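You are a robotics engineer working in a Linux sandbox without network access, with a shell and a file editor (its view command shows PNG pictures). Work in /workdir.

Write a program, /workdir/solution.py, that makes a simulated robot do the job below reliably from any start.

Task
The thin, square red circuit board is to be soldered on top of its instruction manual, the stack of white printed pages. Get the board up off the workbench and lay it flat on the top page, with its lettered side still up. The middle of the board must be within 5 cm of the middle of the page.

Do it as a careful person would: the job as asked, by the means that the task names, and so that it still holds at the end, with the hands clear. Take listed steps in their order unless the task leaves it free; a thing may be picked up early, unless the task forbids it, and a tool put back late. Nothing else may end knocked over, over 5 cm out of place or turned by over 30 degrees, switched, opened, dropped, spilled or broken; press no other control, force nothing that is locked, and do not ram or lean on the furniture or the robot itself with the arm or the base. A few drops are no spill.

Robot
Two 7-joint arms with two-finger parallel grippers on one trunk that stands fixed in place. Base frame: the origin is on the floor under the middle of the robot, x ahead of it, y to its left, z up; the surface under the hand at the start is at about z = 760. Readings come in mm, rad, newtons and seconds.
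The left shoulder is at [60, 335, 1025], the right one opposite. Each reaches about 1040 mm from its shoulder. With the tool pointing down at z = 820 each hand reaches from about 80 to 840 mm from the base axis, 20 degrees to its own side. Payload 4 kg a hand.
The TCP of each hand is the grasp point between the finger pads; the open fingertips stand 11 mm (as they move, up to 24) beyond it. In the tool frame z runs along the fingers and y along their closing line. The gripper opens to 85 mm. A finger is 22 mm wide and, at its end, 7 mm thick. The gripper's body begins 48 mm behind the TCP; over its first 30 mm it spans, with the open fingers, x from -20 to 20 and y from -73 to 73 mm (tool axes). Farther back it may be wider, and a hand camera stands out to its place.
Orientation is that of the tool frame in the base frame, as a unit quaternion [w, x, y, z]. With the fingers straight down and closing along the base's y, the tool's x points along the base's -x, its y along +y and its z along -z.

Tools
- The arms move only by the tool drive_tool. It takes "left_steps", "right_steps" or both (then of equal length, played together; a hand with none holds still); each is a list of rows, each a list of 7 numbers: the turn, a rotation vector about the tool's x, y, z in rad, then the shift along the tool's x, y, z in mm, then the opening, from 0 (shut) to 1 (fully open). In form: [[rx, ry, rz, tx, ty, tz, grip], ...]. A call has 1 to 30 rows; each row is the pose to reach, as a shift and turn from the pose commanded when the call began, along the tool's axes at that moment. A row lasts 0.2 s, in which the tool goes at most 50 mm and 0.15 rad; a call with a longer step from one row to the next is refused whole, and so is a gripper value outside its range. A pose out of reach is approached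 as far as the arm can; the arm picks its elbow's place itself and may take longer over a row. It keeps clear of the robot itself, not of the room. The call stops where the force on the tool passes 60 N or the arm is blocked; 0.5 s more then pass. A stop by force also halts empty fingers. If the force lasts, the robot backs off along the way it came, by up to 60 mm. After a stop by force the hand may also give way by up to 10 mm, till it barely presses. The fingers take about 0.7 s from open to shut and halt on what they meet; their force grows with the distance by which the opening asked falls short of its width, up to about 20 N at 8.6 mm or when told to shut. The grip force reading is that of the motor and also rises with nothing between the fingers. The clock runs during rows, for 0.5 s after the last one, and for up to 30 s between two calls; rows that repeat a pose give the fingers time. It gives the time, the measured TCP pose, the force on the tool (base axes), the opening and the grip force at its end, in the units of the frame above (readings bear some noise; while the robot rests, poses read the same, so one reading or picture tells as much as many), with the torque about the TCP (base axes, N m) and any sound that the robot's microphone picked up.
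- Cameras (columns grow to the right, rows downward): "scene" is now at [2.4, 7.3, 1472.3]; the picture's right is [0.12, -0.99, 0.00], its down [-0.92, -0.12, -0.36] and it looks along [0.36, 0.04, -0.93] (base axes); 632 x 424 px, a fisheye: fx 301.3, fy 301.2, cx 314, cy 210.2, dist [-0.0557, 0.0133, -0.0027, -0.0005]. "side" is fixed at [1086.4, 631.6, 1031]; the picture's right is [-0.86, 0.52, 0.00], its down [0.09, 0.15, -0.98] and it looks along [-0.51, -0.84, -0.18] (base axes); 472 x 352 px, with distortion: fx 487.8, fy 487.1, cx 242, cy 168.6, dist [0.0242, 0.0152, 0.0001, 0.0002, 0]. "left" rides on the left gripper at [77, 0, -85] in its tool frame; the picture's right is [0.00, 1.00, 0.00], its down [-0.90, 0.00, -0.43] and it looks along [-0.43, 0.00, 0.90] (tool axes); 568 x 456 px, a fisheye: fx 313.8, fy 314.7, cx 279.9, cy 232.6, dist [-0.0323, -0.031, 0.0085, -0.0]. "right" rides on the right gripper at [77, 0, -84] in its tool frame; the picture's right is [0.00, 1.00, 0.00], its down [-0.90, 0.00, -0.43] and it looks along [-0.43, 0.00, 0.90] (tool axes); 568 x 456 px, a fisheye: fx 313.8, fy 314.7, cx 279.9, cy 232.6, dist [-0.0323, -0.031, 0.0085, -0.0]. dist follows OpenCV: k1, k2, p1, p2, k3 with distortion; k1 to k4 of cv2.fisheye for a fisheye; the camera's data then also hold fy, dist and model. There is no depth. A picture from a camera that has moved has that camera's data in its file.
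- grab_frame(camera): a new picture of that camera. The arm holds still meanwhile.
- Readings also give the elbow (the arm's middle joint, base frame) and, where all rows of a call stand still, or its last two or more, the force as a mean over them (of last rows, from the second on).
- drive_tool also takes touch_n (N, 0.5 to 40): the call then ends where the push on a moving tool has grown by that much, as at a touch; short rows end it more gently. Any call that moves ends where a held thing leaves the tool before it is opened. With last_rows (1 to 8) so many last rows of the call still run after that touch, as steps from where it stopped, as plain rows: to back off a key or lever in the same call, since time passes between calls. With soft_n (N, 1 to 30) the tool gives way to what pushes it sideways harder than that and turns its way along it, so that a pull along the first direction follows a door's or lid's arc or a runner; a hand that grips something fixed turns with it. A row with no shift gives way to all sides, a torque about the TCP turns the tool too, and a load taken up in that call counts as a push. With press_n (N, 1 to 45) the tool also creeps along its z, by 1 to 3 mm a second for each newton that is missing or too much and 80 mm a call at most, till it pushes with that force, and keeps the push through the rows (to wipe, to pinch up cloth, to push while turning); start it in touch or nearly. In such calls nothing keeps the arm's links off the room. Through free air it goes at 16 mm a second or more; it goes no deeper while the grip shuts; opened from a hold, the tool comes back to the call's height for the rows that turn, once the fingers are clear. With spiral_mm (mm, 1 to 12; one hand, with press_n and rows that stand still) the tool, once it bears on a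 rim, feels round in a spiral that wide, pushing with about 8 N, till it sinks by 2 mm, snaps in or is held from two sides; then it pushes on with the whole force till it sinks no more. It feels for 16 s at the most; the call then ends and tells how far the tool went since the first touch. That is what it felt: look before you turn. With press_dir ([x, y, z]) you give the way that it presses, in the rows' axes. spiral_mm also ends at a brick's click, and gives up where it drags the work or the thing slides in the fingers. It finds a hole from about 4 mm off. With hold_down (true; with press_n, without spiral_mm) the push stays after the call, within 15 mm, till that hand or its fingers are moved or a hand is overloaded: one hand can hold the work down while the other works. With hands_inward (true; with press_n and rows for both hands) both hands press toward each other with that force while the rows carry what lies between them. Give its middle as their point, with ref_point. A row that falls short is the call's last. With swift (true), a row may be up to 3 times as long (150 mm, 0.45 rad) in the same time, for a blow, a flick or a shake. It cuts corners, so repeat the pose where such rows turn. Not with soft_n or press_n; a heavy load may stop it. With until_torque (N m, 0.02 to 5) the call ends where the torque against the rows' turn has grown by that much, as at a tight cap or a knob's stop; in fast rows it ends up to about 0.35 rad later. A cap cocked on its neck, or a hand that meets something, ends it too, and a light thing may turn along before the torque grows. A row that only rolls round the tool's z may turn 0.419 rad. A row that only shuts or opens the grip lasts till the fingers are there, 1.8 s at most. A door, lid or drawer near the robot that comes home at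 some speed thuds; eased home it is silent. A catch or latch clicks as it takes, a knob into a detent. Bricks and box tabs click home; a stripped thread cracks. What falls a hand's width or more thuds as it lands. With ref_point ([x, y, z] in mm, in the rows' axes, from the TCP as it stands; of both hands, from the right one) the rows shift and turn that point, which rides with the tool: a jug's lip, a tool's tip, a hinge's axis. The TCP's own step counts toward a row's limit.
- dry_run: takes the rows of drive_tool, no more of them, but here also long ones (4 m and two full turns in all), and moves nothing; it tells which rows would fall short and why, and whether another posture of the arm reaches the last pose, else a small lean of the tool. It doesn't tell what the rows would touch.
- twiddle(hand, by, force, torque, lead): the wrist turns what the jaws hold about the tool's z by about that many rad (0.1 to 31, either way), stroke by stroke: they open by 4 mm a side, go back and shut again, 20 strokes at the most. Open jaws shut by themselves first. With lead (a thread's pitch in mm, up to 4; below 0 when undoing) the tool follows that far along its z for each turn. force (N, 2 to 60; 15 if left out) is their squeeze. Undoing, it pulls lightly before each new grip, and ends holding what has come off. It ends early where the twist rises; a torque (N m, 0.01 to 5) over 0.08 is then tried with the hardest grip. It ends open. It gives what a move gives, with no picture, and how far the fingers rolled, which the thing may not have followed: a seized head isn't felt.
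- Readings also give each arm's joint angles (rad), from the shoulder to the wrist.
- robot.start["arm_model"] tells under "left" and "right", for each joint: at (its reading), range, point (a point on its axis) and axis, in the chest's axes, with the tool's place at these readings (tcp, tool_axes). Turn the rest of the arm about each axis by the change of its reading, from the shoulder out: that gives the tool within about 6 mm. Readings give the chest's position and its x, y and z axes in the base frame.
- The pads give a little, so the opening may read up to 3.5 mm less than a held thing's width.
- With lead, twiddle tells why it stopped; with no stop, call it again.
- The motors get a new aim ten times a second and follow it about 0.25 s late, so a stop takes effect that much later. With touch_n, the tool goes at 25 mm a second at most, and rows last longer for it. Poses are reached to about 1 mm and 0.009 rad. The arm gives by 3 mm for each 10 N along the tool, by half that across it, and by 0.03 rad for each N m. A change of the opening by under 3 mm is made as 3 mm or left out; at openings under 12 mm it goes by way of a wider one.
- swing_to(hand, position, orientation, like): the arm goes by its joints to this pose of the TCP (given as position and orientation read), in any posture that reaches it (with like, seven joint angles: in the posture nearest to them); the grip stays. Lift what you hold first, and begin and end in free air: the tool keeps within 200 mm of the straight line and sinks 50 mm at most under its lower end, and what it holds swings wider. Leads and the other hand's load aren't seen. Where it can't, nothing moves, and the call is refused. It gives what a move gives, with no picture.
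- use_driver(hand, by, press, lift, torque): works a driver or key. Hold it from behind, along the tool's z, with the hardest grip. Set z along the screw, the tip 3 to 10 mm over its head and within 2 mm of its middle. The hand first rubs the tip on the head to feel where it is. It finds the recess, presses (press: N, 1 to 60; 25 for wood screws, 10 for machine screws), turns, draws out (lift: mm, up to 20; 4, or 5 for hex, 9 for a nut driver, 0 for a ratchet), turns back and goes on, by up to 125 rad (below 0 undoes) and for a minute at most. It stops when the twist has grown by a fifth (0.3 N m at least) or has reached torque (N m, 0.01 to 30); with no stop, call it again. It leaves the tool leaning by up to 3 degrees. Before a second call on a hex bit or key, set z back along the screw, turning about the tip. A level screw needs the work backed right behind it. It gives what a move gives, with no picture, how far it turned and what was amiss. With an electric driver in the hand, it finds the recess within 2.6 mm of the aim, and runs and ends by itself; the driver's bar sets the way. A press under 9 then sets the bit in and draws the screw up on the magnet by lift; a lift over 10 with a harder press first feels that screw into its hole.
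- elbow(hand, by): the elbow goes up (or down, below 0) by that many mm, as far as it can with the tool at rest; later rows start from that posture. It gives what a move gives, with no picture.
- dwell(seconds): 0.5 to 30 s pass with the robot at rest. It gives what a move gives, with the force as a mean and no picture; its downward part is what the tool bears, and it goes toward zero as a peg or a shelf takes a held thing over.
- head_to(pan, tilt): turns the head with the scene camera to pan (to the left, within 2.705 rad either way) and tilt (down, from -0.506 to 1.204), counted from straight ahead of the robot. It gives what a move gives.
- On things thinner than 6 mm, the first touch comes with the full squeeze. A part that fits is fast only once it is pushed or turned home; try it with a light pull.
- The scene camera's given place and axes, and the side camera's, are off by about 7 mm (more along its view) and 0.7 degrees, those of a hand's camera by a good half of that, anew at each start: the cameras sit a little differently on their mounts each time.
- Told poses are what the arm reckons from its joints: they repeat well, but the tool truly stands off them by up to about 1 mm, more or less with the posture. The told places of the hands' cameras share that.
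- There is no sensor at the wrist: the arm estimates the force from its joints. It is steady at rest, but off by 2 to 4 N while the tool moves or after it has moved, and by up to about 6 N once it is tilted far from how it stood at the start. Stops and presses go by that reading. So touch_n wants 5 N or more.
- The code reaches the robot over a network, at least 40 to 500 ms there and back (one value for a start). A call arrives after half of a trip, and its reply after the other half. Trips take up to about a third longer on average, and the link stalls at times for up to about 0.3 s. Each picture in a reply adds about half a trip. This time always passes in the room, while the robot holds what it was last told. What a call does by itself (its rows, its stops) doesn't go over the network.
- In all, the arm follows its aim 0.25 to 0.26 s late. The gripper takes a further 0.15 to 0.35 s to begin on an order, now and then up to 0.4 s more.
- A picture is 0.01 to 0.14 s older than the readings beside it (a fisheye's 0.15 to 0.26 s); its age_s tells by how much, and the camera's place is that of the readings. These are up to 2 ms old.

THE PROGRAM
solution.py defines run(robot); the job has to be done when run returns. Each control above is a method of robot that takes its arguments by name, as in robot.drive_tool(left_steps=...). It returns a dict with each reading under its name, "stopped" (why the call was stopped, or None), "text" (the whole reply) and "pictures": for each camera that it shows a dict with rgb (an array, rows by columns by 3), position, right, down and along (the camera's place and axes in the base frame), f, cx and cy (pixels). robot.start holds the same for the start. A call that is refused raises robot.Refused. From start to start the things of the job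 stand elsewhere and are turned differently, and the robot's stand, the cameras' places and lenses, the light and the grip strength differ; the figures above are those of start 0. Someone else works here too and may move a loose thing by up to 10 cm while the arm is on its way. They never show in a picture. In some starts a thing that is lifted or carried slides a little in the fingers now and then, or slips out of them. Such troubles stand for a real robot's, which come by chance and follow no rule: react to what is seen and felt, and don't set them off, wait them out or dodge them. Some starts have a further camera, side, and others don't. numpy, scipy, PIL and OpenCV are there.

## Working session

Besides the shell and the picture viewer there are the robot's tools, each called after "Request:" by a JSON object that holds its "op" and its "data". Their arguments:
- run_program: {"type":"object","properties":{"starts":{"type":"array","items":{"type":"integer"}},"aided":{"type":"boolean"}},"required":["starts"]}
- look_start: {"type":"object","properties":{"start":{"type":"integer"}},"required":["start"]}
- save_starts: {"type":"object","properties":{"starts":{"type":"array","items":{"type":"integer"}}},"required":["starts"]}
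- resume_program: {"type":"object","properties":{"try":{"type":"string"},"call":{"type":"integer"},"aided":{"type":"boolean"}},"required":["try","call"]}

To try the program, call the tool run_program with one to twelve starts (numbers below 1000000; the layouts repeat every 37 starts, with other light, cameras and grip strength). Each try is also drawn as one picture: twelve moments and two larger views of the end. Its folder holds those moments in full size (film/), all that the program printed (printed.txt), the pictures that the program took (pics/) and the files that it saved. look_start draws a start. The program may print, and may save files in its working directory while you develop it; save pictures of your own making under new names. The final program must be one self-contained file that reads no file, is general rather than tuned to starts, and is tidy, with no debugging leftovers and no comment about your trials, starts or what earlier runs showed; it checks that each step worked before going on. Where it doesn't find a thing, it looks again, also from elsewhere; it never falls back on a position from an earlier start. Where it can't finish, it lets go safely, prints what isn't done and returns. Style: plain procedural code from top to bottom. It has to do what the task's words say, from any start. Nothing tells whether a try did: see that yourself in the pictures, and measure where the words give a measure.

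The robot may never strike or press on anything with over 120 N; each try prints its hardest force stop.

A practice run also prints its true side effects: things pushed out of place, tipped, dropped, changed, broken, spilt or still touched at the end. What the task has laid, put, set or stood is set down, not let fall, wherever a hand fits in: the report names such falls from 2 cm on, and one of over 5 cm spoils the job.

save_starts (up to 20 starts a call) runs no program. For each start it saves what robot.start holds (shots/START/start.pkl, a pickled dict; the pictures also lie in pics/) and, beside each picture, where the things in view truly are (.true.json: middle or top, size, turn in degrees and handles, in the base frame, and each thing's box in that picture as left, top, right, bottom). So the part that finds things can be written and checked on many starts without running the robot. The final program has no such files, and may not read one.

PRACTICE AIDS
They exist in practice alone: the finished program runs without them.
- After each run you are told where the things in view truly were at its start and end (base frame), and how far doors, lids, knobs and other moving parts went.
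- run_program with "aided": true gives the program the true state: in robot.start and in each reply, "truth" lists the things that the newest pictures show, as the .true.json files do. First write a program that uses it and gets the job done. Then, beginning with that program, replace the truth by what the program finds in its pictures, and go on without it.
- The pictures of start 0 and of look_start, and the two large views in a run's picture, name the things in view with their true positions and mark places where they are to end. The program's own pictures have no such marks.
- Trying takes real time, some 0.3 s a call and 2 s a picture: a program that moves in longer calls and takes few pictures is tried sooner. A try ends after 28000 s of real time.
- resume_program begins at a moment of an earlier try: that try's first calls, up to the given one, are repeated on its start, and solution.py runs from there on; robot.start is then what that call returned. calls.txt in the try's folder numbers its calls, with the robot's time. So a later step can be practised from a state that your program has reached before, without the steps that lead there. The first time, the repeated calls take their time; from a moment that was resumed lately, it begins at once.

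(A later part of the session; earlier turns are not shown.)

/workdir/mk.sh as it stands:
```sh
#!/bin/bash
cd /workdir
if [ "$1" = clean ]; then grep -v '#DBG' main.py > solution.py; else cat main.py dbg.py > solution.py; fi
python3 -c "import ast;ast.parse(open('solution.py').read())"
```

```bash
cd /workdir && for s in 18 2 3 8; do echo $s; grep '##' runs/019_start$s/log.txt | cut -c1-200 | sed 's/\.0\b//g' | head -11; done; for s in 12 16; do echo == $s; sed -n '/# lifted/,$p' runs/019_start$s/log.txt | grep -v '^##' | head -26 | cut -c1-190 | sed 's/\.0\b//g; s/ q \[.*ez/ ez/'; done
```

```text
18
## depth 50
## d [694, 15, 790] 55 tilt 25 [768, 812] [[686, 11], [693, 9]] tip [665.4  35.  789. ] pitch 25 rel 0.2 inhand [-34.9   0.3  24. ]
## d [693, 14, 781] 55 tilt 18 [765, 798] [[686, 11], [693, 9]] tip [657.9  24.3 774.4] pitch 33 rel 11.7 inhand [-34.7  -1.   30.2]
## d [689, 10, 783] 56 tilt 20 [765, 802] [[685, 10], [691, 8]] tip [651.6  14.7 773.1] pitch 44 rel 17.6 inhand [-33.3   6.4  29.9]
## d [681, 4, 766] 54 tilt 0 [765, 767] [[682, 9], [689, 6]] tip [627.9 -17.9 773.9] pitch 54 rel 48.6 inhand [-30.7  21.5  58.9]
## seen rel 47.34119236457665
## d [681, 4, 766] 54 tilt 0 [765, 767] [[682, 9], [689, 6]] tip [628.4 -18.2 788.7] pitch 54 rel 48.7 inhand [-30.1  13.   70.8]
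## d [681, 4, 766] 54 tilt 0 [765, 767] [[682, 9], [689, 6]] tip [627.5 -18.6 893. ] pitch 54 rel 49.4 inhand [-30.5 -47.7 155.8]
## d [681, 4, 766] 54 tilt 0 [765, 767] [[682, 9], [689, 6]] tip [ 542.1 -140.3  892.6] pitch 54 rel 197.7 inhand [-31.7  73.3 242.4]
2
## depth 47
## d [793, -61, 794] 145 tilt 25 [772, 816] [[792, -61], [799, -63]] tip [764.3 -45.3 794.3] pitch 25 rel 3.5 inhand [-32.5   0.6  27.6]
## d [791, -64, 782] 145 tilt 18 [765, 798] [[791, -62], [798, -63]] tip [756.8 -55.7 774.1] pitch 33 rel 12.7 inhand [-32.8   0.7  30.3]
## d [787, -68, 783] 148 tilt 20 [765, 802] [[787, -63], [794, -64]] tip [750.4 -66.6 773.4] pitch 44 rel 19.7 inhand [-30.9   7.6  31.4]
## d [764, -86, 785] 157 tilt 23 [765, 806] [[761, -70], [767, -72]] tip [727.6 -98.  773.4] pitch 54 rel 30.5 inhand [-23.1  18.5  32.8]
## seen rel 37.463209072057964
## d [768, -70, 782] 148 tilt 19 [765, 799] [[764, -68], [769, -70]] tip [726.8 -97.6 793. ] pitch 54 rel 46.2 inhand [-18.2  17.9  60.1]
## d [769, -67, 766] 145 tilt 0 [765, 767] [[765, -67], [770, -69]] tip [ 719.8 -110.4  773.7] pitch 33 rel 63.7 inhand [-15.8  15.2  81.5]
## d [769, -67, 766] 145 tilt 0 [765, 767] [[765, -67], [770, -69]] tip [ 714.2 -119.3  774.5] pitch 44 rel 74.2 inhand [-15.3  32.2  83.4]
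## d [769, -67, 766] 145 tilt 0 [765, 767] [[765, -67], [770, -69]] tip [ 689.8 -151.1  773.2] pitch 54 rel 114.2 inhand [-17.3  74.7  97.4]
## seen rel 116.57387689066786
3
## depth 31
## d [795, -13, 791] 123 tilt 25 [769, 814] [[792, -11], [799, -13]] tip [763.  -10.  802.1] pitch 25 rel 20.9 inhand [-24.4   2.1  47.9]
## d [796, -13, 775] 125 tilt 10 [765, 784] [[794, -12], [801, -13]] tip [756.    0.2 774.6] pitch 33 rel 33.7 inhand [-25.3  -5.8  52.1]
## d [797, -16, 766] 127 tilt 0 [765, 767] [[794, -12], [801, -13]] tip [748.   10.2 774.5] pitch 44 rel 49.7 inhand [-25.1 -15.2  65.7]
## d [797, -16, 766] 127 tilt 0 [765, 767] [[794, -12], [801, -13]] tip [725.5  43.  772.4] pitch 54 rel 89.2 inhand [-24.7 -55.9  81.2]
## seen rel 92.99779770884898
## d [797, -16, 766] 127 tilt 0 [765, 767] [[794, -12], [801, -13]] tip [726.1  43.3 788.3] pitch 54 rel 89.1 inhand [-24.1 -46.6  94.1]
## d [797, -16, 766] 127 tilt 0 [765, 767] [[794, -12], [801, -13]] tip [724.8  43.2 892. ] pitch 55 rel 89.8 inhand [-25.5  12.8 178.7]
## d [797, -16, 766] 127 tilt 0 [765, 767] [[794, -12], [801, -13]] tip [639.6 164.6 891.1] pitch 54 rel 238.3 inhand [ -25.5 -104.8  266. ]
8
## depth 31
## d [748, -10, 791] -55 tilt 25 [769, 812] [[742, -11], [749, -13]] tip [719.6  -7.9 798.4] pitch 25 rel 18 inhand [-22.   -0.1  43.8]
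## d [747, -8, 777] -55 tilt 13 [765, 789] [[742, -12], [749, -13]] tip [712.4   2.2 773.9] pitch 33 rel 28 inhand [-22.7  -5.   45.8]
## d [748, -10, 772] -54 tilt 7 [765, 780] [[743, -13], [749, -14]] tip [704.8  13.  773. ] pitch 44 rel 43.6 inhand [-22.3 -16.6  56.1]
## d [749, -8, 766] -56 tilt 0 [765, 767] [[743, -12], [750, -14]] tip [682.7  44.8 773.8] pitch 54 rel 81.4 inhand [-23.7 -48.2  78.2]
## seen rel 81.52303475307436
## d [749, -8, 766] -56 tilt 0 [765, 767] [[743, -12], [750, -14]] tip [683.2  44.9 787.9] pitch 54 rel 81.2 inhand [-23.3 -39.8  89.5]
## d [749, -8, 766] -56 tilt 0 [765, 767] [[743, -12], [750, -14]] tip [681.9  44.3 893.2] pitch 54 rel 81.4 inhand [-24.7  21.7 174.8]
## d [749, -8, 766] -56 tilt 0 [765, 767] [[743, -12], [750, -14]] tip [596.7 166.2 893. ] pitch 54 rel 230.1 inhand [-24.  -98.9 261.8]
== 12
   # lifted scene None {'inhand': array([-30.6,  -0.5,  34.8])} ([413, -387, 801], 144, 25, [780, 823])
48 drive r 21 {} t 92.7 [554.4, -61.9, 814.9] F [-1.3, -0.1, -0.8] g 1.5 26.3 ez 1192  
   # held left err [ 5.4  2.3 -1.8] -0 true [594, -43, 800] 160 25 {'fill': 0.67, 'size': 99.99, 'inhand': array([-30.9,  -0.1,  34.6])}
   # page left err [8.9 3.1 3. ] true [795, 41, 762] -178 [[792, 39], [799, 37]] {'page': 0.92, 'inhand': array([-30.9,  -0.1,  34.6])}
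50 drive r 12 {} t 96.8 [754.6, 35.8, 818.3] F [-0.9, 1.6, 0] g 0 26.7 ez 1155 stopped in row 12 (right hand): the held thing left the tool; the
>>> Setback: the board has slipped out of the fingers
   # setback scene None {} ([827, 83, 766], 133, 0, [765, 767])
52 drive r 4 {} t 98.1 [754.6, 35.7, 821.7] F [-1, 1.6, 0.2] g 0 26.3 ez 1157 stopped in row 1 (right hand): the held thing left the tool; the c
53 drive r 3 {} t 100.2 [754.6, 36.9, 919] F [-0.3, 0.7, 0] g 0 27.1 ez 1195  
54 swing l 0 {} t 102.8 [479.4, 340.3, 1009.8] F [1.1, -0.9, 0.1] g 85.2 0.1 ez 1413  
55 swing r 0 {} t 115.3 [479.5, -339.9, 1009.4] F [0.4, 1.3, -0.4] g 0 26.8 ez 1414  
   # board scene err [30.6 16.7 -4.4] 0.3 true [827, 83, 766] 133 0 {'fill': 0.69, 'size': 97.82}
   # page scene err [32.2 16.4  3. ] true [795, 41, 762] -178 [] {'page': 0.81}
58 drive r 11 {} t 120.2 [677.1, -17.6, 1040.4] F [-0.1, 1.7, -1.1] g 85.2 0.2 ez 1302  
   # board right err [4.6 2.1 0.6] 1.1 true [827, 83, 766] 133 0 {'fill': 0.71, 'size': 96.83, 'page': 0.9}
   # page right err [8.9 3.1 3. ] true [795, 41, 762] -178 [[802, 42], [808, 41]] {}
60 drive r 5 {} t 122.6 [763.9, -60.9, 934.8] F [0.4, 2.6, -0.4] g 20.4 0 ez 1259  
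61 drive r 5 {} t 124.4 [795, -48.9, 804.4] F [-0.7, 1.9, 0.9] g 20.4 0 ez 1184  
62 drive r 28 {'touch_n': 5} t 129.1 [794.3, -49.6, 792.2] F [-0.8, -0.1, -0.1] g 20.4 0.4 ez 1179 stopped in row 19 (right hand): the force on the too
63 drive r 4 {'press_n': 4.4} t 130.7 [794.5, -49.6, 792.1] F [-3, -1.2, 4.8] g 20.4 0.3 ez 1179  
64 drive l 12 {} t 133.8 [783, 107.1, 936.1] F [-0.2, -1, -1.7] g 20.1 0 ez 1259  
65 drive l 5 {} t 135.6 [812.9, 97.9, 805.8] F [0.7, 1.1, -0.4] g 20.1 0.1 ez 1185  
66 drive l 28 {'touch_n': 5} t 140.2 [813.5, 97.3, 793.1] F [0.7, -0.2, 0.9] g 20.1 0.1 ez 1178 stopped in row 19 (left hand): the force on the tool ch
67 drive l 13 {'press_n': 3.1} t 143.6 [786.2, 66.5, 792.9] F [1.8, 2.8, 2.4] g 20.1 0.1 ez 1196  
   # peek scene None {} ([801, 52, 766], 134, 0, [765, 767])
>>> The board lies on the middle of the top page.
== 16
   # lifted scene None {'inhand': array([-27.7,   0.6,  42.9])} ([466, 393, 802], -145, 25, [780, 824])
40 drive l 15 {} t 77 [550.2, 186.5, 819.4] F [0.6, 1.9, 1.6] g 0 27.3 ez 1218 stopped in row 15 (left hand): the held thing left the tool; the 
>>> Setback: the board has slipped out of the fingers
   # setback scene None {} ([577, 175, 761], -145, 0, [760, 762])
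42 drive l 4 {} t 78.9 [550.4, 186.4, 834.7] F [-0.3, 0.9, 0.3] g 0 27 ez 1234  
43 drive l 3 {} t 80.2 [549.8, 186.7, 920.1] F [0.9, 1.7, 0.5] g 0 27.4 ez 1311  
44 swing r 0 {} t 83.2 [479.6, -340.8, 1009.5] F [0.6, 0.2, 1.8] g 85.2 0 ez 1412  
45 swing l 0 {} t 96.8 [479.7, 340.1, 1009.8] F [-0.1, 0.4, -0.1] g 0 27.7 ez 1414  
   # board scene err [18.  11.4  0.6] 0.5 true [577, 175, 761] -145 0 {'fill': 0.68, 'size': 96.48}
   # page scene err [26.5 13.7  3. ] true [789, 42, 762] -1 [] {'page': 0.95}
48 drive l 7 {} t 100.1 [606.9, 185.7, 921.4] F [-1.6, 0, -0.1] g 50 0 ez 1321  
   # board left err [-0.1  2.1  0.6] -0.4 true [577, 175, 761] -145 0 {'fill': 0.71, 'size': 99.25}
   # edge  (array([430.8, 177.1, 760. ]), array([1., 0., 0.])) {'edge': 0.3} ([577, 175, 761], -145, 0, [760, 762])
50 drive l 5 {} t 102.5 [590, 176.8, 794.9] F [0.6, 0.5, 0.5] g 50 0 ez 1282  
51 drive l 14 {'touch_n': 5} t 105.2 [589.1, 177.2, 782.4] F [0, 1.1, 0.2] g 50 0.1 ez 1277 stopped in row 10 (left hand): the force on the tool c
   # board left err [-0.2  2.2  0.6] -0.2 true [577, 175, 761] -145 0 {'fill': 0.62, 'size': 101.37}
53 drive l 16 {'press_n': 10} t 110.2 [480.8, 177.6, 782.9] F [0.2, 1.5, 12] g 46.8 3 ez 1330  
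54 drive l 23 {'press_n': 10} t 115.5 [476.8, 403.4, 782.4] F [-1.1, -2.9, 10] g 50.4 2.3 ez 1335  
55 drive l 4 {} t 117.1 [475.1, 405.5, 791.8] F [0, 1.2, -0.5] g 49.6 0.1 ez 1340  
56 drive l 4 {} t 118.6 [477.4, 403.4, 920.6] F [0.4, 1.3, 0] g 49.6 0 ez 1390  
57 drive l 1 {} t 119.5 [477.8, 404.3, 921.1] F [0.2, 0.8, -0.2] g 49.6 0.1 ez 1390  
   # board left err [-1.   3.3  0.3] -0.1 true [470, 395, 761] -145 0 {'fill': 0.7, 'size': 100.11}
   # edge  (array([429.3, 398.3, 760. ]), array([1., 0., 0.])) {'edge': 0.32} ([470, 395, 761], -145, 0, [760, 762])
59 drive l 5 {} t 122.1 [480.3, 399, 793.8] F [-0.1, -0.4, 0.1] g 49.6 0.1 ez 1339  
60 drive l 14 {'touch_n': 5} t 124.7 [481.2, 398.5, 782.8] F [-0.8, -0.2, 0.8] g 49.6 0.1 ez 1333 stopped in row 9 (left hand): the force on the tool 
   # board left err [-0.4  3.   0.3] 0 true [470, 394, 761] -145 0 {'fill': 0.61, 'size': 101.58}
```

```bash
cd /workdir && sed -i "/LOG('## seen rel'/d" main.py && ./mk.sh && sed -n '/^def lay_down/,/^def take_to_page/p' main.py
```

```text
def lay_down(robot, hand, held, place):
    """Sets the board's far edge on a surface, lowers its near edge on the lower finger and draws that out."""
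    yaw = bearing(pose(hand)[1][:, 2])
    drive(robot, hand, [held_pose(hand, held, place, place[2] + 4, yaw)], 0, step=3, touch_n=7)
    CHECK(robot, 'down', 'scene', None)  #DBG
    position, axes = pose(hand)
    tip = np.array([*(position + fingertip(0) * axes[:, 2])[:2], place[2]])
    for gap in (13, 19, RELEASE_GAP):
        set_gap(robot, hand, gap)
    extra = 0.0
    for _ in range(3):
        for back, height, degrees in ((13, 9.5, 33), (12, 8.5, 44), (40, 8.5, 54)):
            axes = sideways(hand, yaw, np.radians(degrees))
            lower_tip = fingertip(RELEASE_GAP) * axes[:, 2] + SIDE[hand] * RELEASE_GAP / 2 * axes[:, 1]
            tip = tip - back * heading(yaw)
            position = tip + height * UP - lower_tip
            while drive(robot, hand, [(position + extra * UP, axes)], RELEASE_GAP, step=3, touch_n=7) and extra < 12:
                extra += 3
        board = find_board(look(robot, OTHER[hand]), place + BOARD_THICKNESS * UP, 150)
        CHECK(robot, 'board', 'release', board)  #DBG
        if board is None or (board[0] - tip) @ heading(yaw) > 0.45 * BOARD:
            break
        # The board still rides on the finger; on a steeper slope it slides forward.
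        drive(robot, hand, [(position + (extra + 20) * UP, axes)], RELEASE_GAP, step=4)
    rise(robot, hand, RELEASE_GAP)
    drive(robot, hand, [(pose(hand)[0] - 150 * heading(yaw), axes)], RELEASE_GAP)


def take_to_page(robot, hand, held, bench, page):
```

Request:
{"op": "run_program", "data": {"starts": [112,115,117,121,122,126,128,130,131,132,133,135], "aided": true}}

```text
start 112: the program ran to its end; ended at 159 s after 79 calls; force stops 0; side effects: none; picture: runs/020_start112/film.png
truly, at the start (base frame, mm): heater board middle [464.0, 216.0, 761.0], turned 163.0 degrees; stack of printed pages middle [795.0, -10.0, 762.0], turned -178.0 degrees; tweezers middle [502.0, 442.0, 765.0], turned -90.0 degrees; tweezer leg middle [498.0, 432.0, 765.0], turned to -0.0 degrees (shut 0.0, open 4.0); black test lead middle [680.0, 358.0, 766.0]; red test lead middle [699.0, 366.0, 768.0]; multimeter dial middle [822.0, 430.0, 798.0], turned to 0.0 degrees (shut 0.0, open 135.0); multimeter middle [830.0, 430.0, 782.0], turned -90.0 degrees; red test probe middle [815.0, 335.0, 766.0], turned 180.0 degrees; nine-volt battery middle [845.0, 520.0, 784.0], turned -75.0 degrees; two-pin header middle [686.0, 223.0, 766.0], turned -43.0 degrees; black test probe middle [815.0, 300.0, 766.0], turned 180.0 degrees; hex key middle [725.0, 685.0, 761.0], turned 2.0 degrees; two-pin header middle [711.0, 226.0, 766.0], turned -80.0 degrees; black parts tray middle [700.0, 200.0, 768.0], turned -90.0 degrees; three-pin header middle [711.0, 197.0, 766.0], turned -6.0 degrees
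truly, at the end (base frame, mm): heater board middle [796.0, -12.0, 766.0], turned 126.0 degrees; stack of printed pages middle [795.0, -10.0, 762.0], turned -178.0 degrees; three-pin header middle [689.0, 175.0, 766.0], turned 31.0 degrees; black parts tray middle [700.0, 200.0, 768.0], turned -90.0 degrees; black test lead middle [680.0, 358.0, 766.0]; red test lead middle [699.0, 366.0, 768.0]; black test probe middle [815.0, 300.0, 766.0], turned 180.0 degrees; instruction page middle [793.0, -13.0, 765.0], its own corners [[928.0, 101.0, 765.0], [649.0, 89.0, 765.0], [658.0, -126.0, 765.0], [937.0, -115.0, 765.0]], 100% lying open; red test probe middle [815.0, 335.0, 766.0], turned 180.0 degrees; near crocodile clip middle [912.0, 123.0, 844.0], turned to -0.0 degrees (shut -70.0, open 70.0); instruction page middle [800.0, -14.0, 765.0], its own corners [[936.0, 99.0, 765.0], [656.0, 89.0, 765.0], [664.0, -127.0, 765.0], [943.0, -117.0, 765.0]], 100% lying open; near arm link middle [917.0, 135.0, 822.0], turned to -0.0 degrees (shut -60.0, open 60.0); piece of solder wire middle [705.0, -145.0, 760.0], turned -2.0 degrees; solder reel middle [771.0, -191.0, 774.0], turned -168.0 degrees; tweezers middle [502.0, 442.0, 765.0], turned -90.0 degrees; tweezer leg middle [498.0, 432.0, 765.0], turned to -0.0 degrees (shut 0.0, open 4.0)
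truly, parts that move: tweezer leg turns from 0 (shut) to 4 (open) degrees: -0 at the start, -0 to -0 on the way, -0 at the end; multimeter dial turns from 0 (shut) to 135 (open) degrees: 0 at the start, 0 to 0 on the way, 0 at the end; hot plate switch slides from 0 (shut) to 12 (open) mm: 0 at the start, 0 to 0 on the way, 0 at the end; near crocodile clip turns from -70 (shut) to 70 (open) degrees: -0 at the start, -0 to -0 on the way, -0 at the end; near arm link turns from -60 (shut) to 60 (open) degrees: -0 at the start, -0 to -0 on the way, -0 at the end; cross bar turns from -90 (shut) to 90 (open) degrees: 0 at the start, 0 to 0 on the way, 0 at the end; magnifier arm turns from -50 (shut) to 50 (open) degrees: -0 at the start, -0 to -0 on the way, -0 at the end
The board lies on the middle of the top page.

start 115: the program ran to its end; ended at 115 s after 56 calls; force stops 0; side effects: none; picture: runs/020_start115/film.png
truly, at the start (base frame, mm): heater board middle [426.0, -242.0, 761.0], turned -177.0 degrees; stack of printed pages middle [745.0, -60.0, 762.0], turned -178.0 degrees; brass wool tip cleaner middle [635.0, -395.0, 781.0], turned -90.0 degrees; solder wick reel middle [633.0, -506.0, 764.0], turned -80.0 degrees; iron rest middle [690.0, -315.0, 793.0], turned -90.0 degrees; three-pin header middle [639.0, 125.0, 766.0], turned 31.0 degrees; black parts tray middle [650.0, 150.0, 768.0], turned -90.0 degrees; two-pin header middle [636.0, 173.0, 766.0], turned -43.0 degrees; piece of solder wire middle [655.0, -195.0, 760.0], turned -2.0 degrees; three-pin header middle [661.0, 147.0, 766.0], turned -6.0 degrees; two-pin header middle [661.0, 176.0, 766.0], turned -80.0 degrees; solder reel middle [721.0, -241.0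, 774.0], turned -168.0 degrees; flux jar lid middle [650.0, -620.0, 792.0], turned -90.0 degrees; instruction page middle [742.0, -61.0, 765.0], its own corners [[877.0, 52.0, 765.0], [598.0, 41.0, 765.0], [607.0, -175.0, 765.0], [886.0, -164.0, 765.0]], 100% lying open; flux jar middle [650.0, -620.0, 777.0], turned -90.0 degrees; instruction page middle [749.0, -63.0, 765.0], its own corners [[885.0, 50.0, 765.0], [605.0, 40.0, 765.0], [613.0, -175.0, 765.0], [892.0, -166.0, 765.0]], 100% lying open
truly, at the end (base frame, mm): heater board middle [749.0, -59.0, 766.0], turned 144.0 degrees; stack of printed pages middle [745.0, -60.0, 762.0], turned -178.0 degrees; piece of solder wire middle [655.0, -195.0, 760.0], turned -2.0 degrees; iron rest middle [690.0, -315.0, 793.0], turned -90.0 degrees; solder reel middle [721.0, -241.0, 774.0], turned -168.0 degrees; brass wool tip cleaner middle [635.0, -395.0, 781.0], turned -90.0 degrees; instruction page middle [744.0, -57.0, 765.0], its own corners [[883.0, 52.0, 765.0], [604.0, 49.0, 765.0], [606.0, -167.0, 765.0], [885.0, -164.0, 765.0]], 100% lying open; instruction page middle [751.0, -59.0, 765.0], its own corners [[890.0, 50.0, 765.0], [611.0, 48.0, 765.0], [612.0, -168.0, 765.0], [891.0, -166.0, 765.0]], 100% lying open; three-pin header middle [639.0, 125.0, 766.0], turned 31.0 degrees; solder wick reel middle [633.0, -506.0, 764.0], turned -80.0 degrees; black parts tray middle [650.0, 150.0, 768.0], turned -90.0 degrees; three-pin header middle [661.0, 147.0, 766.0], turned -6.0 degrees; two-pin header middle [636.0, 173.0, 766.0], turned -43.0 degrees; two-pin header middle [661.0, 176.0, 766.0], turned -80.0 degrees; soldering iron middle [870.0, -284.0, 771.0], turned -90.0 degrees; near crocodile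 clip middle [862.0, 73.0, 844.0], turned to -0.0 degrees (shut -70.0, open 70.0)
truly, parts that move: tweezer leg turns from 0 (shut) to 4 (open) degrees: -0 at the start, -0 to -0 on the way, -0 at the end; multimeter dial turns from 0 (shut) to 135 (open) degrees: 0 at the start, 0 to 0 on the way, 0 at the end; near crocodile clip turns from -70 (shut) to 70 (open) degrees: -0 at the start, -0 to -0 on the way, -0 at the end; near arm link turns from -60 (shut) to 60 (open) degrees: -0 at the start, -0 to -0 on the way, -0 at the end
The board lies on the middle of the top page.

start 117: the program ran to its end; ended at 137 s after 64 calls; force stops 0; side effects: none; picture: runs/020_start117/film.png
truly, at the start (base frame, mm): heater board middle [493.0, -123.0, 761.0], turned -89.0 degrees; stack of printed pages middle [745.0, -60.0, 762.0], turned -178.0 degrees; brass wool tip cleaner middle [635.0, -395.0, 781.0], turned -90.0 degrees; three-pin header middle [639.0, 125.0, 766.0], turned 31.0 degrees; black parts tray middle [650.0, 150.0, 768.0], turned -90.0 degrees; three-pin header middle [661.0, 147.0, 766.0], turned -6.0 degrees; iron rest middle [690.0, -315.0, 793.0], turned -90.0 degrees; black test lead middle [630.0, 308.0, 766.0]; solder wick reel middle [633.0, -506.0, 764.0], turned -80.0 degrees; red test lead middle [649.0, 316.0, 768.0]; piece of solder wire middle [655.0, -195.0, 760.0], turned -2.0 degrees; tweezers middle [452.0, 392.0, 765.0], turned -90.0 degrees; tweezer leg middle [448.0, 382.0, 765.0], turned to -0.0 degrees (shut 0.0, open 4.0); solder reel middle [721.0, -241.0, 774.0], turned -168.0 degrees; black test probe middle [765.0, 250.0, 766.0], turned 180.0 degrees; red test probe middle [765.0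, 285.0, 766.0], turned 180.0 degrees
truly, at the end (base frame, mm): heater board middle [743.0, -52.0, 766.0], turned -124.0 degrees; stack of printed pages middle [745.0, -60.0, 762.0], turned -178.0 degrees; piece of solder wire middle [655.0, -195.0, 760.0], turned -2.0 degrees; iron rest middle [690.0, -315.0, 793.0], turned -90.0 degrees; brass wool tip cleaner middle [635.0, -395.0, 781.0], turned -90.0 degrees; solder reel middle [721.0, -241.0, 774.0], turned -168.0 degrees; instruction page middle [744.0, -60.0, 765.0], its own corners [[880.0, 52.0, 765.0], [601.0, 43.0, 765.0], [608.0, -173.0, 765.0], [887.0, -164.0, 765.0]], 100% lying open; instruction page middle [750.0, -62.0, 765.0], its own corners [[887.0, 50.0, 765.0], [608.0, 42.0, 765.0], [613.0, -173.0, 765.0], [893.0, -166.0, 765.0]], 100% lying open; three-pin header middle [639.0, 125.0, 766.0], turned 31.0 degrees; solder wick reel middle [633.0, -506.0, 764.0], turned -80.0 degrees; two-pin header middle [664.0, 125.0, 766.0], turned -90.0 degrees; three-pin header middle [661.0, 147.0, 766.0], turned -6.0 degrees; black parts tray middle [650.0, 150.0, 768.0], turned -90.0 degrees; two-pin header middle [636.0, 173.0, 766.0], turned -43.0 degrees; two-pin header middle [661.0, 176.0, 766.0], turned -80.0 degrees; soldering iron middle [870.0, -284.0, 771.0], turned -90.0 degrees
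truly, parts that move: tweezer leg turns from 0 (shut) to 4 (open) degrees: -0 at the start, -0 to -0 on the way, -0 at the end; multimeter dial turns from 0 (shut) to 135 (open) degrees: 0 at the start, 0 to 0 on the way, 0 at the end; near crocodile clip turns from -70 (shut) to 70 (open) degrees: -0 at the start, -0 to -0 on the way, -0 at the end; near arm link turns from -60 (shut) to 60 (open) degrees: -0 at the start, -0 to -0 on the way, -0 at the end
The board lies on the middle of the top page.

start 121: the program ran to its end; ended at 156 s after 92 calls; force stops 0; side effects: none; picture: runs/020_start121/film.png
truly, at the start (base frame, mm): heater board middle [498.0, -24.0, 761.0], turned -22.0 degrees; stack of printed pages middle [845.0, -59.0, 762.0], turned -178.0 degrees; three-pin header middle [739.0, 125.0, 766.0], turned 31.0 degrees; black parts tray middle [750.0, 150.0, 768.0], turned -90.0 degrees; three-pin header middle [761.0, 147.0, 766.0], turned -6.0 degrees; tweezer leg middle [548.0, 383.0, 765.0], turned to -0.0 degrees (shut 0.0, open 4.0); tweezers middle [552.0, 392.0, 765.0], turned -90.0 degrees; black test lead middle [730.0, 308.0, 766.0]; red test lead middle [749.0, 316.0, 768.0]; piece of solder wire middle [755.0, -195.0, 760.0], turned -2.0 degrees; brass wool tip cleaner middle [735.0, -395.0, 781.0], turned -90.0 degrees; iron rest middle [790.0, -315.0, 793.0], turned -90.0 degrees; black test probe middle [865.0, 250.0, 766.0], turned 180.0 degrees; red test probe middle [865.0, 285.0, 766.0], turned 180.0 degrees; instruction page middle [842.0, -61.0, 765.0], its own corners [[977.0, 52.0, 765.0], [698.0, 41.0, 765.0], [707.0, -175.0, 765.0], [986.0, -164.0, 765.0]], 100% lying open; instruction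 page middle [849.0, -63.0, 765.0], its own corners [[985.0, 50.0, 765.0], [705.0, 41.0, 765.0], [713.0, -175.0, 765.0], [992.0, -166.0, 765.0]], 100% lying open
truly, at the end (base frame, mm): heater board middle [848.0, -61.0, 766.0], turned -36.0 degrees; stack of printed pages middle [845.0, -59.0, 762.0], turned -178.0 degrees; tweezer leg middle [548.0, 383.0, 765.0], turned to -0.0 degrees (shut 0.0, open 4.0); tweezers middle [552.0, 392.0, 765.0], turned -90.0 degrees; brass wool tip cleaner middle [735.0, -395.0, 781.0], turned -90.0 degrees; black test lead middle [730.0, 308.0, 766.0]; red test lead middle [749.0, 316.0, 768.0]; solder wick reel middle [733.0, -506.0, 764.0], turned -80.0 degrees; two-pin header middle [736.0, 173.0, 766.0], turned -43.0 degrees; iron rest middle [790.0, -315.0, 793.0], turned -90.0 degrees; piece of solder wire middle [755.0, -195.0, 760.0], turned -2.0 degrees; two-pin header middle [761.0, 176.0, 766.0], turned -80.0 degrees; black parts tray middle [750.0, 150.0, 768.0], turned -90.0 degrees; three-pin header middle [739.0, 125.0, 766.0], turned 31.0 degrees; three-pin header middle [761.0, 147.0, 766.0], turned -6.0 degrees; two-pin header middle [764.0, 125.0, 766.0], turned -90.0 degrees
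truly, parts that move: tweezer leg turns from 0 (shut) to 4 (open) degrees: -0 at the start, -0 to -0 on the way, -0 at the end; multimeter dial turns from 0 (shut) to 135 (open) degrees: 0 at the start, 0 to 0 on the way, 0 at the end; hot plate switch slides from 0 (shut) to 12 (open) mm: 0 at the start, 0 to 0 on the way, 0 at the end; near crocodile clip turns from -70 (shut) to 70 (open) degrees: -0 at the start, -0 to -0 on the way, -0 at the end; near arm link turns from -60 (shut) to 60 (open) degrees: -0 at the start, -0 to -0 on the way, -0 at the end
Setback: the right hand cannot rise
Setback: the right hand cannot rise
Setback: the right hand cannot rise
Setback: the right hand cannot rise
Setback: the right hand cannot rise
Setback: the right hand cannot rise
The board lies on the middle of the top page.

start 122: the program ran to its end; ended at 98 s after 58 calls; force stops 0; side effects: none; picture: runs/020_start122/film.png
truly, at the start (base frame, mm): heater board middle [501.0, -74.0, 761.0], turned 87.0 degrees; stack of printed pages middle [729.0, -39.0, 762.0], turned -8.0 degrees; brass wool tip cleaner middle [685.0, -395.0, 781.0], turned -90.0 degrees; iron rest middle [740.0, -315.0, 793.0], turned -90.0 degrees; piece of solder wire middle [705.0, -195.0, 760.0], turned -2.0 degrees; solder wick reel middle [683.0, -506.0, 764.0], turned -80.0 degrees; solder reel middle [771.0, -241.0, 774.0], turned -168.0 degrees; two-pin header middle [686.0, 173.0, 766.0], turned -43.0 degrees; three-pin header middle [689.0, 125.0, 766.0], turned 31.0 degrees; black parts tray middle [700.0, 150.0, 768.0], turned -90.0 degrees; tweezers middle [502.0, 392.0, 765.0], turned -90.0 degrees; two-pin header middle [711.0, 176.0, 766.0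], turned -80.0 degrees; tweezer leg middle [498.0, 382.0, 765.0], turned to -0.0 degrees (shut 0.0, open 4.0); three-pin header middle [711.0, 147.0, 766.0], turned -6.0 degrees; black test lead middle [680.0, 308.0, 766.0]; two-pin header middle [714.0, 125.0, 766.0], turned -90.0 degrees
truly, at the end (base frame, mm): heater board middle [728.0, -38.0, 766.0], turned 55.0 degrees; stack of printed pages middle [729.0, -39.0, 762.0], turned -8.0 degrees; piece of solder wire middle [705.0, -195.0, 760.0], turned -2.0 degrees; iron rest middle [740.0, -315.0, 793.0], turned -90.0 degrees; brass wool tip cleaner middle [685.0, -395.0, 781.0], turned -90.0 degrees; solder reel middle [771.0, -241.0, 774.0], turned -168.0 degrees; instruction page middle [726.0, -35.0, 765.0], its own corners [[572.0, -122.0, 765.0], [849.0, -161.0, 765.0], [879.0, 52.0, 765.0], [602.0, 92.0, 765.0]], 100% lying open; instruction page middle [732.0, -37.0, 765.0], its own corners [[579.0, -125.0, 765.0], [856.0, -163.0, 765.0], [885.0, 51.0, 765.0], [608.0, 89.0, 765.0]], 100% lying open; three-pin header middle [689.0, 125.0, 766.0], turned 31.0 degrees; two-pin header middle [714.0, 125.0, 766.0], turned -90.0 degrees; black parts tray middle [700.0, 150.0, 768.0], turned -90.0 degrees; three-pin header middle [711.0, 147.0, 766.0], turned -6.0 degrees; two-pin header middle [686.0, 173.0, 766.0], turned -43.0 degrees; two-pin header middle [711.0, 176.0, 766.0], turned -80.0 degrees; solder wick reel middle [683.0, -506.0, 764.0], turned -80.0 degrees; near clip jaw middle [916.0, 69.0, 855.0], turned to -0.0 degrees (shut 0.0, open 22.0)
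truly, parts that move: tweezer leg turns from 0 (shut) to 4 (open) degrees: -0 at the start, -0 to -0 on the way, -0 at the end; hot plate switch slides from 0 (shut) to 12 (open) mm: 0 at the start, 0 to 0 on the way, 0 at the end; near clip jaw turns from 0 (shut) to 22 (open) degrees: -0 at the start, -0 to -0 on the way, -0 at the end; near crocodile clip turns from -70 (shut) to 70 (open) degrees: -0 at the start, -0 to -0 on the way, -0 at the end; near arm link turns from -60 (shut) to 60 (open) degrees: -0 at the start, -0 to -0 on the way, -0 at the end
The board lies on the middle of the top page.

start 126: the program ran to its end; ended at 129 s after 66 calls; force stops 0; side effects: none; picture: runs/020_start126/film.png
truly, at the start (base frame, mm): heater board middle [515.0, -78.0, 761.0], turned 152.0 degrees; stack of printed pages middle [778.0, 19.0, 762.0], turned 4.0 degrees; piece of solder wire middle [755.0, -145.0, 760.0], turned -2.0 degrees; brass wool tip cleaner middle [735.0, -345.0, 781.0], turned -90.0 degrees; tweezer leg middle [548.0, 432.0, 765.0], turned to -0.0 degrees (shut 0.0, open 4.0); tweezers middle [552.0, 442.0, 765.0], turned -90.0 degrees; iron rest middle [790.0, -265.0, 793.0], turned -90.0 degrees; black parts tray middle [750.0, 200.0, 768.0], turned -90.0 degrees; black test lead middle [730.0, 358.0, 766.0]; solder wick reel middle [733.0, -456.0, 764.0], turned -80.0 degrees; red test lead middle [749.0, 366.0, 768.0]; solder reel middle [821.0, -191.0, 774.0], turned -168.0 degrees; instruction page middle [774.0, 22.0, 765.0], its own corners [[642.0, -95.0, 765.0], [921.0, -76.0, 765.0], [906.0, 139.0, 765.0], [627.0, 121.0, 765.0]], 100% lying open; instruction page middle [781.0, 21.0, 765.0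], its own corners [[649.0, -97.0, 765.0], [928.0, -76.0, 765.0], [912.0, 139.0, 765.0], [633.0, 119.0, 765.0]], 100% lying open; black test probe middle [865.0, 300.0, 766.0], turned 180.0 degrees
truly, at the end (base frame, mm): heater board middle [776.0, 19.0, 766.0], turned 152.0 degrees; stack of printed pages middle [778.0, 19.0, 762.0], turned 4.0 degrees; piece of solder wire middle [755.0, -145.0, 760.0], turned -2.0 degrees; iron rest middle [790.0, -265.0, 793.0], turned -90.0 degrees; brass wool tip cleaner middle [735.0, -345.0, 781.0], turned -90.0 degrees; solder reel middle [821.0, -191.0, 774.0], turned -168.0 degrees; instruction page middle [774.0, 22.0, 765.0], its own corners [[641.0, -95.0, 765.0], [920.0, -76.0, 765.0], [906.0, 139.0, 765.0], [627.0, 121.0, 765.0]], 100% lying open; instruction page middle [780.0, 21.0, 765.0], its own corners [[649.0, -97.0, 765.0], [927.0, -77.0, 765.0], [912.0, 139.0, 765.0], [633.0, 119.0, 765.0]], 100% lying open; three-pin header middle [739.0, 175.0, 766.0], turned 31.0 degrees; black parts tray middle [750.0, 200.0, 768.0], turned -90.0 degrees; solder wick reel middle [733.0, -456.0, 764.0], turned -80.0 degrees; soldering iron middle [970.0, -234.0, 771.0], turned -90.0 degrees; black test lead middle [730.0, 358.0, 766.0]; red test lead middle [749.0, 366.0, 768.0]; near crocodile clip middle [962.0, 123.0, 844.0], turned to -0.0 degrees (shut -70.0, open 70.0); black test probe middle [865.0, 300.0, 766.0], turned 180.0 degrees
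truly, parts that move: tweezer leg turns from 0 (shut) to 4 (open) degrees: -0 at the start, -0 to -0 on the way, -0 at the end; hot plate switch slides from 0 (shut) to 12 (open) mm: 0 at the start, 0 to 0 on the way, 0 at the end; near crocodile clip turns from -70 (shut) to 70 (open) degrees: -0 at the start, -0 to -0 on the way, -0 at the end; near arm link turns from -60 (shut) to 60 (open) degrees: -0 at the start, -0 to -0 on the way, -0 at the end; cross bar turns from -90 (shut) to 90 (open) degrees: 0 at the start, 0 to 0 on the way, 0 at the end
The board lies on the middle of the top page.

start 128: the program ran to its end; ended at 164 s after 90 calls; force stops 0; side effects: none; picture: runs/020_start128/film.png
truly, at the start (base frame, mm): heater board middle [571.0, -15.0, 761.0], turned 172.0 degrees; stack of printed pages middle [845.0, -10.0, 762.0], turned -178.0 degrees; three-pin header middle [739.0, 175.0, 766.0], turned 31.0 degrees; black parts tray middle [750.0, 200.0, 768.0], turned -90.0 degrees; three-pin header middle [761.0, 197.0, 766.0], turned -6.0 degrees; tweezer leg middle [548.0, 432.0, 765.0], turned to -0.0 degrees (shut 0.0, open 4.0); tweezers middle [552.0, 442.0, 765.0], turned -90.0 degrees; brass wool tip cleaner middle [735.0, -345.0, 781.0], turned -90.0 degrees; black test lead middle [730.0, 358.0, 766.0]; piece of solder wire middle [755.0, -145.0, 760.0], turned -2.0 degrees; red test lead middle [749.0, 366.0, 768.0]; iron rest middle [790.0, -265.0, 793.0], turned -90.0 degrees; solder wick reel middle [733.0, -456.0, 764.0], turned -80.0 degrees; black test probe middle [865.0, 300.0, 766.0], turned 180.0 degrees; instruction page middle [842.0, -11.0, 765.0], its own corners [[977.0, 102.0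, 765.0], [698.0, 91.0, 765.0], [707.0, -125.0, 765.0], [986.0, -114.0, 765.0]], 100% lying open; instruction page middle [849.0, -13.0, 765.0], its own corners [[985.0, 100.0, 765.0], [705.0, 90.0, 765.0], [713.0, -125.0, 765.0], [992.0, -116.0, 765.0]], 100% lying open
truly, at the end (base frame, mm): heater board middle [848.0, -11.0, 766.0], turned 144.0 degrees; stack of printed pages middle [845.0, -10.0, 762.0], turned -178.0 degrees; tweezer leg middle [548.0, 432.0, 765.0], turned to -0.0 degrees (shut 0.0, open 4.0); tweezers middle [552.0, 442.0, 765.0], turned -90.0 degrees; brass wool tip cleaner middle [735.0, -345.0, 781.0], turned -90.0 degrees; black test lead middle [730.0, 358.0, 766.0]; red test lead middle [749.0, 366.0, 768.0]; solder wick reel middle [733.0, -456.0, 764.0], turned -80.0 degrees; two-pin header middle [736.0, 223.0, 766.0], turned -43.0 degrees; two-pin header middle [761.0, 226.0, 766.0], turned -80.0 degrees; black parts tray middle [750.0, 200.0, 768.0], turned -90.0 degrees; three-pin header middle [739.0, 175.0, 766.0], turned 31.0 degrees; three-pin header middle [761.0, 197.0, 766.0], turned -6.0 degrees; iron rest middle [790.0, -265.0, 793.0], turned -90.0 degrees; two-pin header middle [764.0, 175.0, 766.0], turned -90.0 degrees; flux jar lid middle [750.0, -570.0, 792.0], turned -90.0 degrees
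truly, parts that move: tweezer leg turns from 0 (shut) to 4 (open) degrees: -0 at the start, -0 to -0 on the way, -0 at the end; hot plate switch slides from 0 (shut) to 12 (open) mm: 0 at the start, 0 to 0 on the way, 0 at the end; near crocodile clip turns from -70 (shut) to 70 (open) degrees: -0 at the start, -0 to -0 on the way, -0 at the end; hot plate dial turns from 0 (shut) to 240 (open) degrees: 0 at the start, 0 to 0 on the way, 0 at the end; near arm link turns from -60 (shut) to 60 (open) degrees: -0 at the start, -0 to -0 on the way, -0 at the end
Setback: the right hand cannot rise
Setback: the right hand cannot rise
Setback: the right hand cannot rise
Setback: the right hand cannot rise
Setback: the right hand cannot rise
Setback: the right hand cannot rise
Setback: the right hand cannot rise
Setback: the right hand cannot rise
The board lies on the middle of the top page.

start 130: the program ran to its end; ended at 129 s after 78 calls; force stops 0; side effects: none; picture: runs/020_start130/film.png
truly, at the start (base frame, mm): heater board middle [529.0, -182.0, 761.0], turned -98.0 degrees; stack of printed pages middle [795.0, -9.0, 762.0], turned -178.0 degrees; brass wool tip cleaner middle [685.0, -345.0, 781.0], turned -90.0 degrees; iron rest middle [740.0, -265.0, 793.0], turned -90.0 degrees; solder wick reel middle [683.0, -456.0, 764.0], turned -80.0 degrees; three-pin header middle [689.0, 175.0, 766.0], turned 31.0 degrees; solder reel middle [771.0, -191.0, 774.0], turned -168.0 degrees; black parts tray middle [700.0, 200.0, 768.0], turned -90.0 degrees; three-pin header middle [711.0, 197.0, 766.0], turned -6.0 degrees; tweezer leg middle [498.0, 433.0, 765.0], turned to -0.0 degrees (shut 0.0, open 4.0); tweezers middle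 [502.0, 442.0, 765.0], turned -90.0 degrees; flux jar lid middle [700.0, -570.0, 792.0], turned -90.0 degrees; black test lead middle [680.0, 358.0, 766.0]; flux jar middle [700.0, -570.0, 777.0], turned -90.0 degrees; instruction page middle [792.0, -11.0, 765.0], its own corners [[927.0, 102.0, 765.0], [648.0, 91.0, 765.0], [657.0, -125.0, 765.0], [936.0, -114.0, 765.0]], 100% lying open
truly, at the end (base frame, mm): heater board middle [796.0, -11.0, 766.0], turned -124.0 degrees; stack of printed pages middle [795.0, -9.0, 762.0], turned -178.0 degrees; tweezer leg middle [498.0, 433.0, 765.0], turned to -0.0 degrees (shut 0.0, open 4.0); tweezers middle [502.0, 442.0, 765.0], turned -90.0 degrees; brass wool tip cleaner middle [685.0, -345.0, 781.0], turned -90.0 degrees; black test lead middle [680.0, 358.0, 766.0]; red test lead middle [699.0, 366.0, 768.0]; solder wick reel middle [683.0, -456.0, 764.0], turned -80.0 degrees; two-pin header middle [686.0, 223.0, 766.0], turned -43.0 degrees; two-pin header middle [711.0, 226.0, 766.0], turned -80.0 degrees; black parts tray middle [700.0, 200.0, 768.0], turned -90.0 degrees; three-pin header middle [689.0, 175.0, 766.0], turned 31.0 degrees; iron rest middle [740.0, -265.0, 793.0], turned -90.0 degrees; three-pin header middle [711.0, 197.0, 766.0], turned -6.0 degrees; two-pin header middle [714.0, 175.0, 766.0], turned -90.0 degrees; flux jar lid middle [700.0, -570.0, 792.0], turned -90.0 degrees
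truly, parts that move: tweezer leg turns from 0 (shut) to 4 (open) degrees: -0 at the start, -0 to -0 on the way, -0 at the end; multimeter dial turns from 0 (shut) to 135 (open) degrees: 0 at the start, 0 to 0 on the way, 0 at the end; hot plate switch slides from 0 (shut) to 12 (open) mm: 0 at the start, 0 to 0 on the way, 0 at the end; near clip jaw turns from 0 (shut) to 22 (open) degrees: -0 at the start, -0 to -0 on the way, -0 at the end; near crocodile clip turns from -70 (shut) to 70 (open) degrees: -0 at the start, -0 to -0 on the way, -0 at the end; near arm link turns from -60 (shut) to 60 (open) degrees: -0 at the start, -0 to -0 on the way, -0 at the end
Setback: the right hand cannot rise
Setback: the right hand cannot rise
Setback: the right hand cannot rise
Setback: the right hand cannot rise
The board lies on the middle of the top page.

start 131: the program ran to its end; ended at 96 s after 63 calls; force stops 0; side effects: none; picture: runs/020_start131/film.png
truly, at the start (base frame, mm): heater board middle [521.0, 155.0, 761.0], turned 94.0 degrees; stack of printed pages middle [795.0, -60.0, 762.0], turned -178.0 degrees; tweezers middle [502.0, 392.0, 765.0], turned -90.0 degrees; tweezer leg middle [498.0, 382.0, 765.0], turned to -0.0 degrees (shut 0.0, open 4.0); black test lead middle [680.0, 308.0, 766.0]; red test lead middle [699.0, 316.0, 768.0]; black parts tray middle [700.0, 150.0, 768.0], turned -90.0 degrees; three-pin header middle [689.0, 125.0, 766.0], turned 31.0 degrees; three-pin header middle [711.0, 147.0, 766.0], turned -6.0 degrees; piece of solder wire middle [705.0, -195.0, 760.0], turned -2.0 degrees; black test probe middle [815.0, 250.0, 766.0], turned 180.0 degrees; red test probe middle [815.0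, 285.0, 766.0], turned 180.0 degrees; brass wool tip cleaner middle [685.0, -395.0, 781.0], turned -90.0 degrees; iron rest middle [740.0, -315.0, 793.0], turned -90.0 degrees; multimeter dial middle [822.0, 380.0, 798.0], turned to 0.0 degrees (shut 0.0, open 135.0); solder reel middle [771.0, -241.0, 774.0], turned -168.0 degrees
truly, at the end (base frame, mm): heater board middle [792.0, -57.0, 766.0], turned 126.0 degrees; stack of printed pages middle [795.0, -60.0, 762.0], turned -178.0 degrees; black parts tray middle [700.0, 150.0, 768.0], turned -90.0 degrees; black test lead middle [680.0, 308.0, 766.0]; red test lead middle [699.0, 316.0, 768.0]; black test probe middle [815.0, 250.0, 766.0], turned 180.0 degrees; red test probe middle [815.0, 285.0, 766.0], turned 180.0 degrees; instruction page middle [792.0, -62.0, 765.0], its own corners [[928.0, 52.0, 765.0], [648.0, 40.0, 765.0], [657.0, -175.0, 765.0], [936.0, -164.0, 765.0]], 100% lying open; near crocodile clip middle [912.0, 73.0, 844.0], turned to -0.0 degrees (shut -70.0, open 70.0); instruction page middle [799.0, -63.0, 765.0], its own corners [[935.0, 50.0, 765.0], [656.0, 40.0, 765.0], [663.0, -176.0, 765.0], [942.0, -166.0, 765.0]], 100% lying open; piece of solder wire middle [705.0, -195.0, 760.0], turned -2.0 degrees; near arm link middle [917.0, 85.0, 822.0], turned to -0.0 degrees (shut -60.0, open 60.0); solder reel middle [771.0, -241.0, 774.0], turned -168.0 degrees; tweezers middle [502.0, 392.0, 765.0], turned -90.0 degrees; tweezer leg middle [498.0, 382.0, 765.0], turned to -0.0 degrees (shut 0.0, open 4.0); iron rest middle [740.0, -315.0, 793.0], turned -90.0 degrees
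truly, parts that move: tweezer leg turns from 0 (shut) to 4 (open) degrees: -0 at the start, -0 to -0 on the way, -0 at the end; multimeter dial turns from 0 (shut) to 135 (open) degrees: 0 at the start, 0 to 0 on the way, 0 at the end; near crocodile clip turns from -70 (shut) to 70 (open) degrees: -0 at the start, -0 to -0 on the way, -0 at the end; near arm link turns from -60 (shut) to 60 (open) degrees: -0 at the start, -0 to -0 on the way, -0 at the end; cross bar turns from -90 (shut) to 90 (open) degrees: 0 at the start, 0 to 0 on the way, 0 at the end; magnifier arm turns from -50 (shut) to 50 (open) degrees: -0 at the start, -0 to -0 on the way, -0 at the end
The board lies on the middle of the top page.

start 132: the program ran to its end; ended at 376 s after 198 calls; force stops 0; side effects: none; picture: runs/020_start132/film.png
truly, at the start (base frame, mm): heater board middle [508.0, 57.0, 761.0], turned 86.0 degrees; stack of printed pages middle [795.0, 41.0, 762.0], turned -178.0 degrees; tweezers middle [502.0, 492.0, 765.0], turned -90.0 degrees; tweezer leg middle [498.0, 483.0, 765.0], turned to -0.0 degrees (shut 0.0, open 4.0); black test lead middle [680.0, 408.0, 766.0]; red test lead middle [699.0, 416.0, 768.0]; black parts tray middle [700.0, 250.0, 768.0], turned -90.0 degrees; three-pin header middle [689.0, 225.0, 766.0], turned 31.0 degrees; brass wool tip cleaner middle [685.0, -295.0, 781.0], turned -90.0 degrees; piece of solder wire middle [705.0, -95.0, 760.0], turned -2.0 degrees; iron rest middle [740.0, -215.0, 793.0], turned -90.0 degrees; solder wick reel middle [683.0, -406.0, 764.0], turned -80.0 degrees; black test probe middle [815.0, 350.0, 766.0], turned 180.0 degrees; red test probe middle [815.0, 385.0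, 766.0], turned 180.0 degrees; solder reel middle [771.0, -141.0, 774.0], turned -168.0 degrees; multimeter dial middle [822.0, 480.0, 798.0], turned to 0.0 degrees (shut 0.0, open 135.0)
truly, at the end (base frame, mm): heater board middle [819.0, 2.0, 766.0], turned 131.0 degrees; stack of printed pages middle [795.0, 41.0, 762.0], turned -178.0 degrees; tweezer leg middle [498.0, 483.0, 765.0], turned to -0.0 degrees (shut 0.0, open 4.0); brass wool tip cleaner middle [685.0, -295.0, 781.0], turned -90.0 degrees; solder wick reel middle [683.0, -406.0, 764.0], turned -80.0 degrees; black test lead middle [680.0, 408.0, 766.0]; two-pin header middle [686.0, 273.0, 766.0], turned -43.0 degrees; red test lead middle [699.0, 416.0, 768.0]; three-pin header middle [689.0, 225.0, 766.0], turned 31.0 degrees; black parts tray middle [700.0, 250.0, 768.0], turned -90.0 degrees; two-pin header middle [711.0, 276.0, 766.0], turned -80.0 degrees; three-pin header middle [711.0, 247.0, 766.0], turned -6.0 degrees; flux jar lid middle [700.0, -520.0, 792.0], turned -90.0 degrees; two-pin header middle [714.0, 225.0, 766.0], turned -90.0 degrees; flux jar middle [700.0, -520.0, 777.0], turned -90.0 degrees; hot plate switch middle [676.0, -590.0, 812.0], slid to 0.0 (shut 0.0, open 12.0)
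truly, parts that move: tweezer leg turns from 0 (shut) to 4 (open) degrees: -0 at the start, -0 to -0 on the way, -0 at the end; multimeter dial turns from 0 (shut) to 135 (open) degrees: 0 at the start, 0 to 0 on the way, 0 at the end; hot plate switch slides from 0 (shut) to 12 (open) mm: 0 at the start, 0 to 0 on the way, 0 at the end; near crocodile clip turns from -70 (shut) to 70 (open) degrees: -0 at the start, -0 to -0 on the way, -0 at the end; near arm link turns from -60 (shut) to 60 (open) degrees: -0 at the start, -0 to -0 on the way, -0 at the end; cross bar turns from -90 (shut) to 90 (open) degrees: 0 at the start, 0 to 0 on the way, 0 at the end; magnifier arm turns from -50 (shut) to 50 (open) degrees: -0 at the start, -0 to -0 on the way, -0 at the end; hot plate dial turns from 0 (shut) to 240 (open) degrees: 0 at the start, 0 to 0 on the way, 0 at the end
Setback: the board has slipped out of the fingers
Setback: the board and the manual are not to be seen together
Setback: the board and the manual are not to be seen together
Setback: the board and the manual are not to be seen together
Setback: the board and the manual are not to be seen together
Setback: the board and the manual are not to be seen together
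Setback: the board and the manual are not to be seen together
Setback: the board and the manual are not to be seen together
Setback: the board and the manual are not to be seen together
Setback: the board and the manual are not to be seen together
Not done: the board does not lie on the middle of the top page.

start 133: the program ran to its end; ended at 99 s after 56 calls; force stops 0; side effects: none; picture: runs/020_start133/film.png
truly, at the start (base frame, mm): heater board middle [553.0, 176.0, 761.0], turned -175.0 degrees; stack of printed pages middle [795.0, 40.0, 762.0], turned -178.0 degrees; tweezers middle [502.0, 492.0, 765.0], turned -90.0 degrees; tweezer leg middle [498.0, 482.0, 765.0], turned to -0.0 degrees (shut 0.0, open 4.0); black test lead middle [680.0, 408.0, 766.0]; black parts tray middle [700.0, 250.0, 768.0], turned -90.0 degrees; red test lead middle [699.0, 416.0, 768.0]; piece of solder wire middle [705.0, -95.0, 760.0], turned -2.0 degrees; brass wool tip cleaner middle [685.0, -295.0, 781.0], turned -90.0 degrees; black test probe middle [815.0, 350.0, 766.0], turned 180.0 degrees; iron rest middle [740.0, -215.0, 793.0], turned -90.0 degrees; red test probe middle [815.0, 385.0, 766.0], turned 180.0 degrees; multimeter dial middle [822.0, 480.0, 798.0], turned to 0.0 degrees (shut 0.0, open 135.0); solder reel middle [771.0, -141.0, 774.0], turned -168.0 degrees
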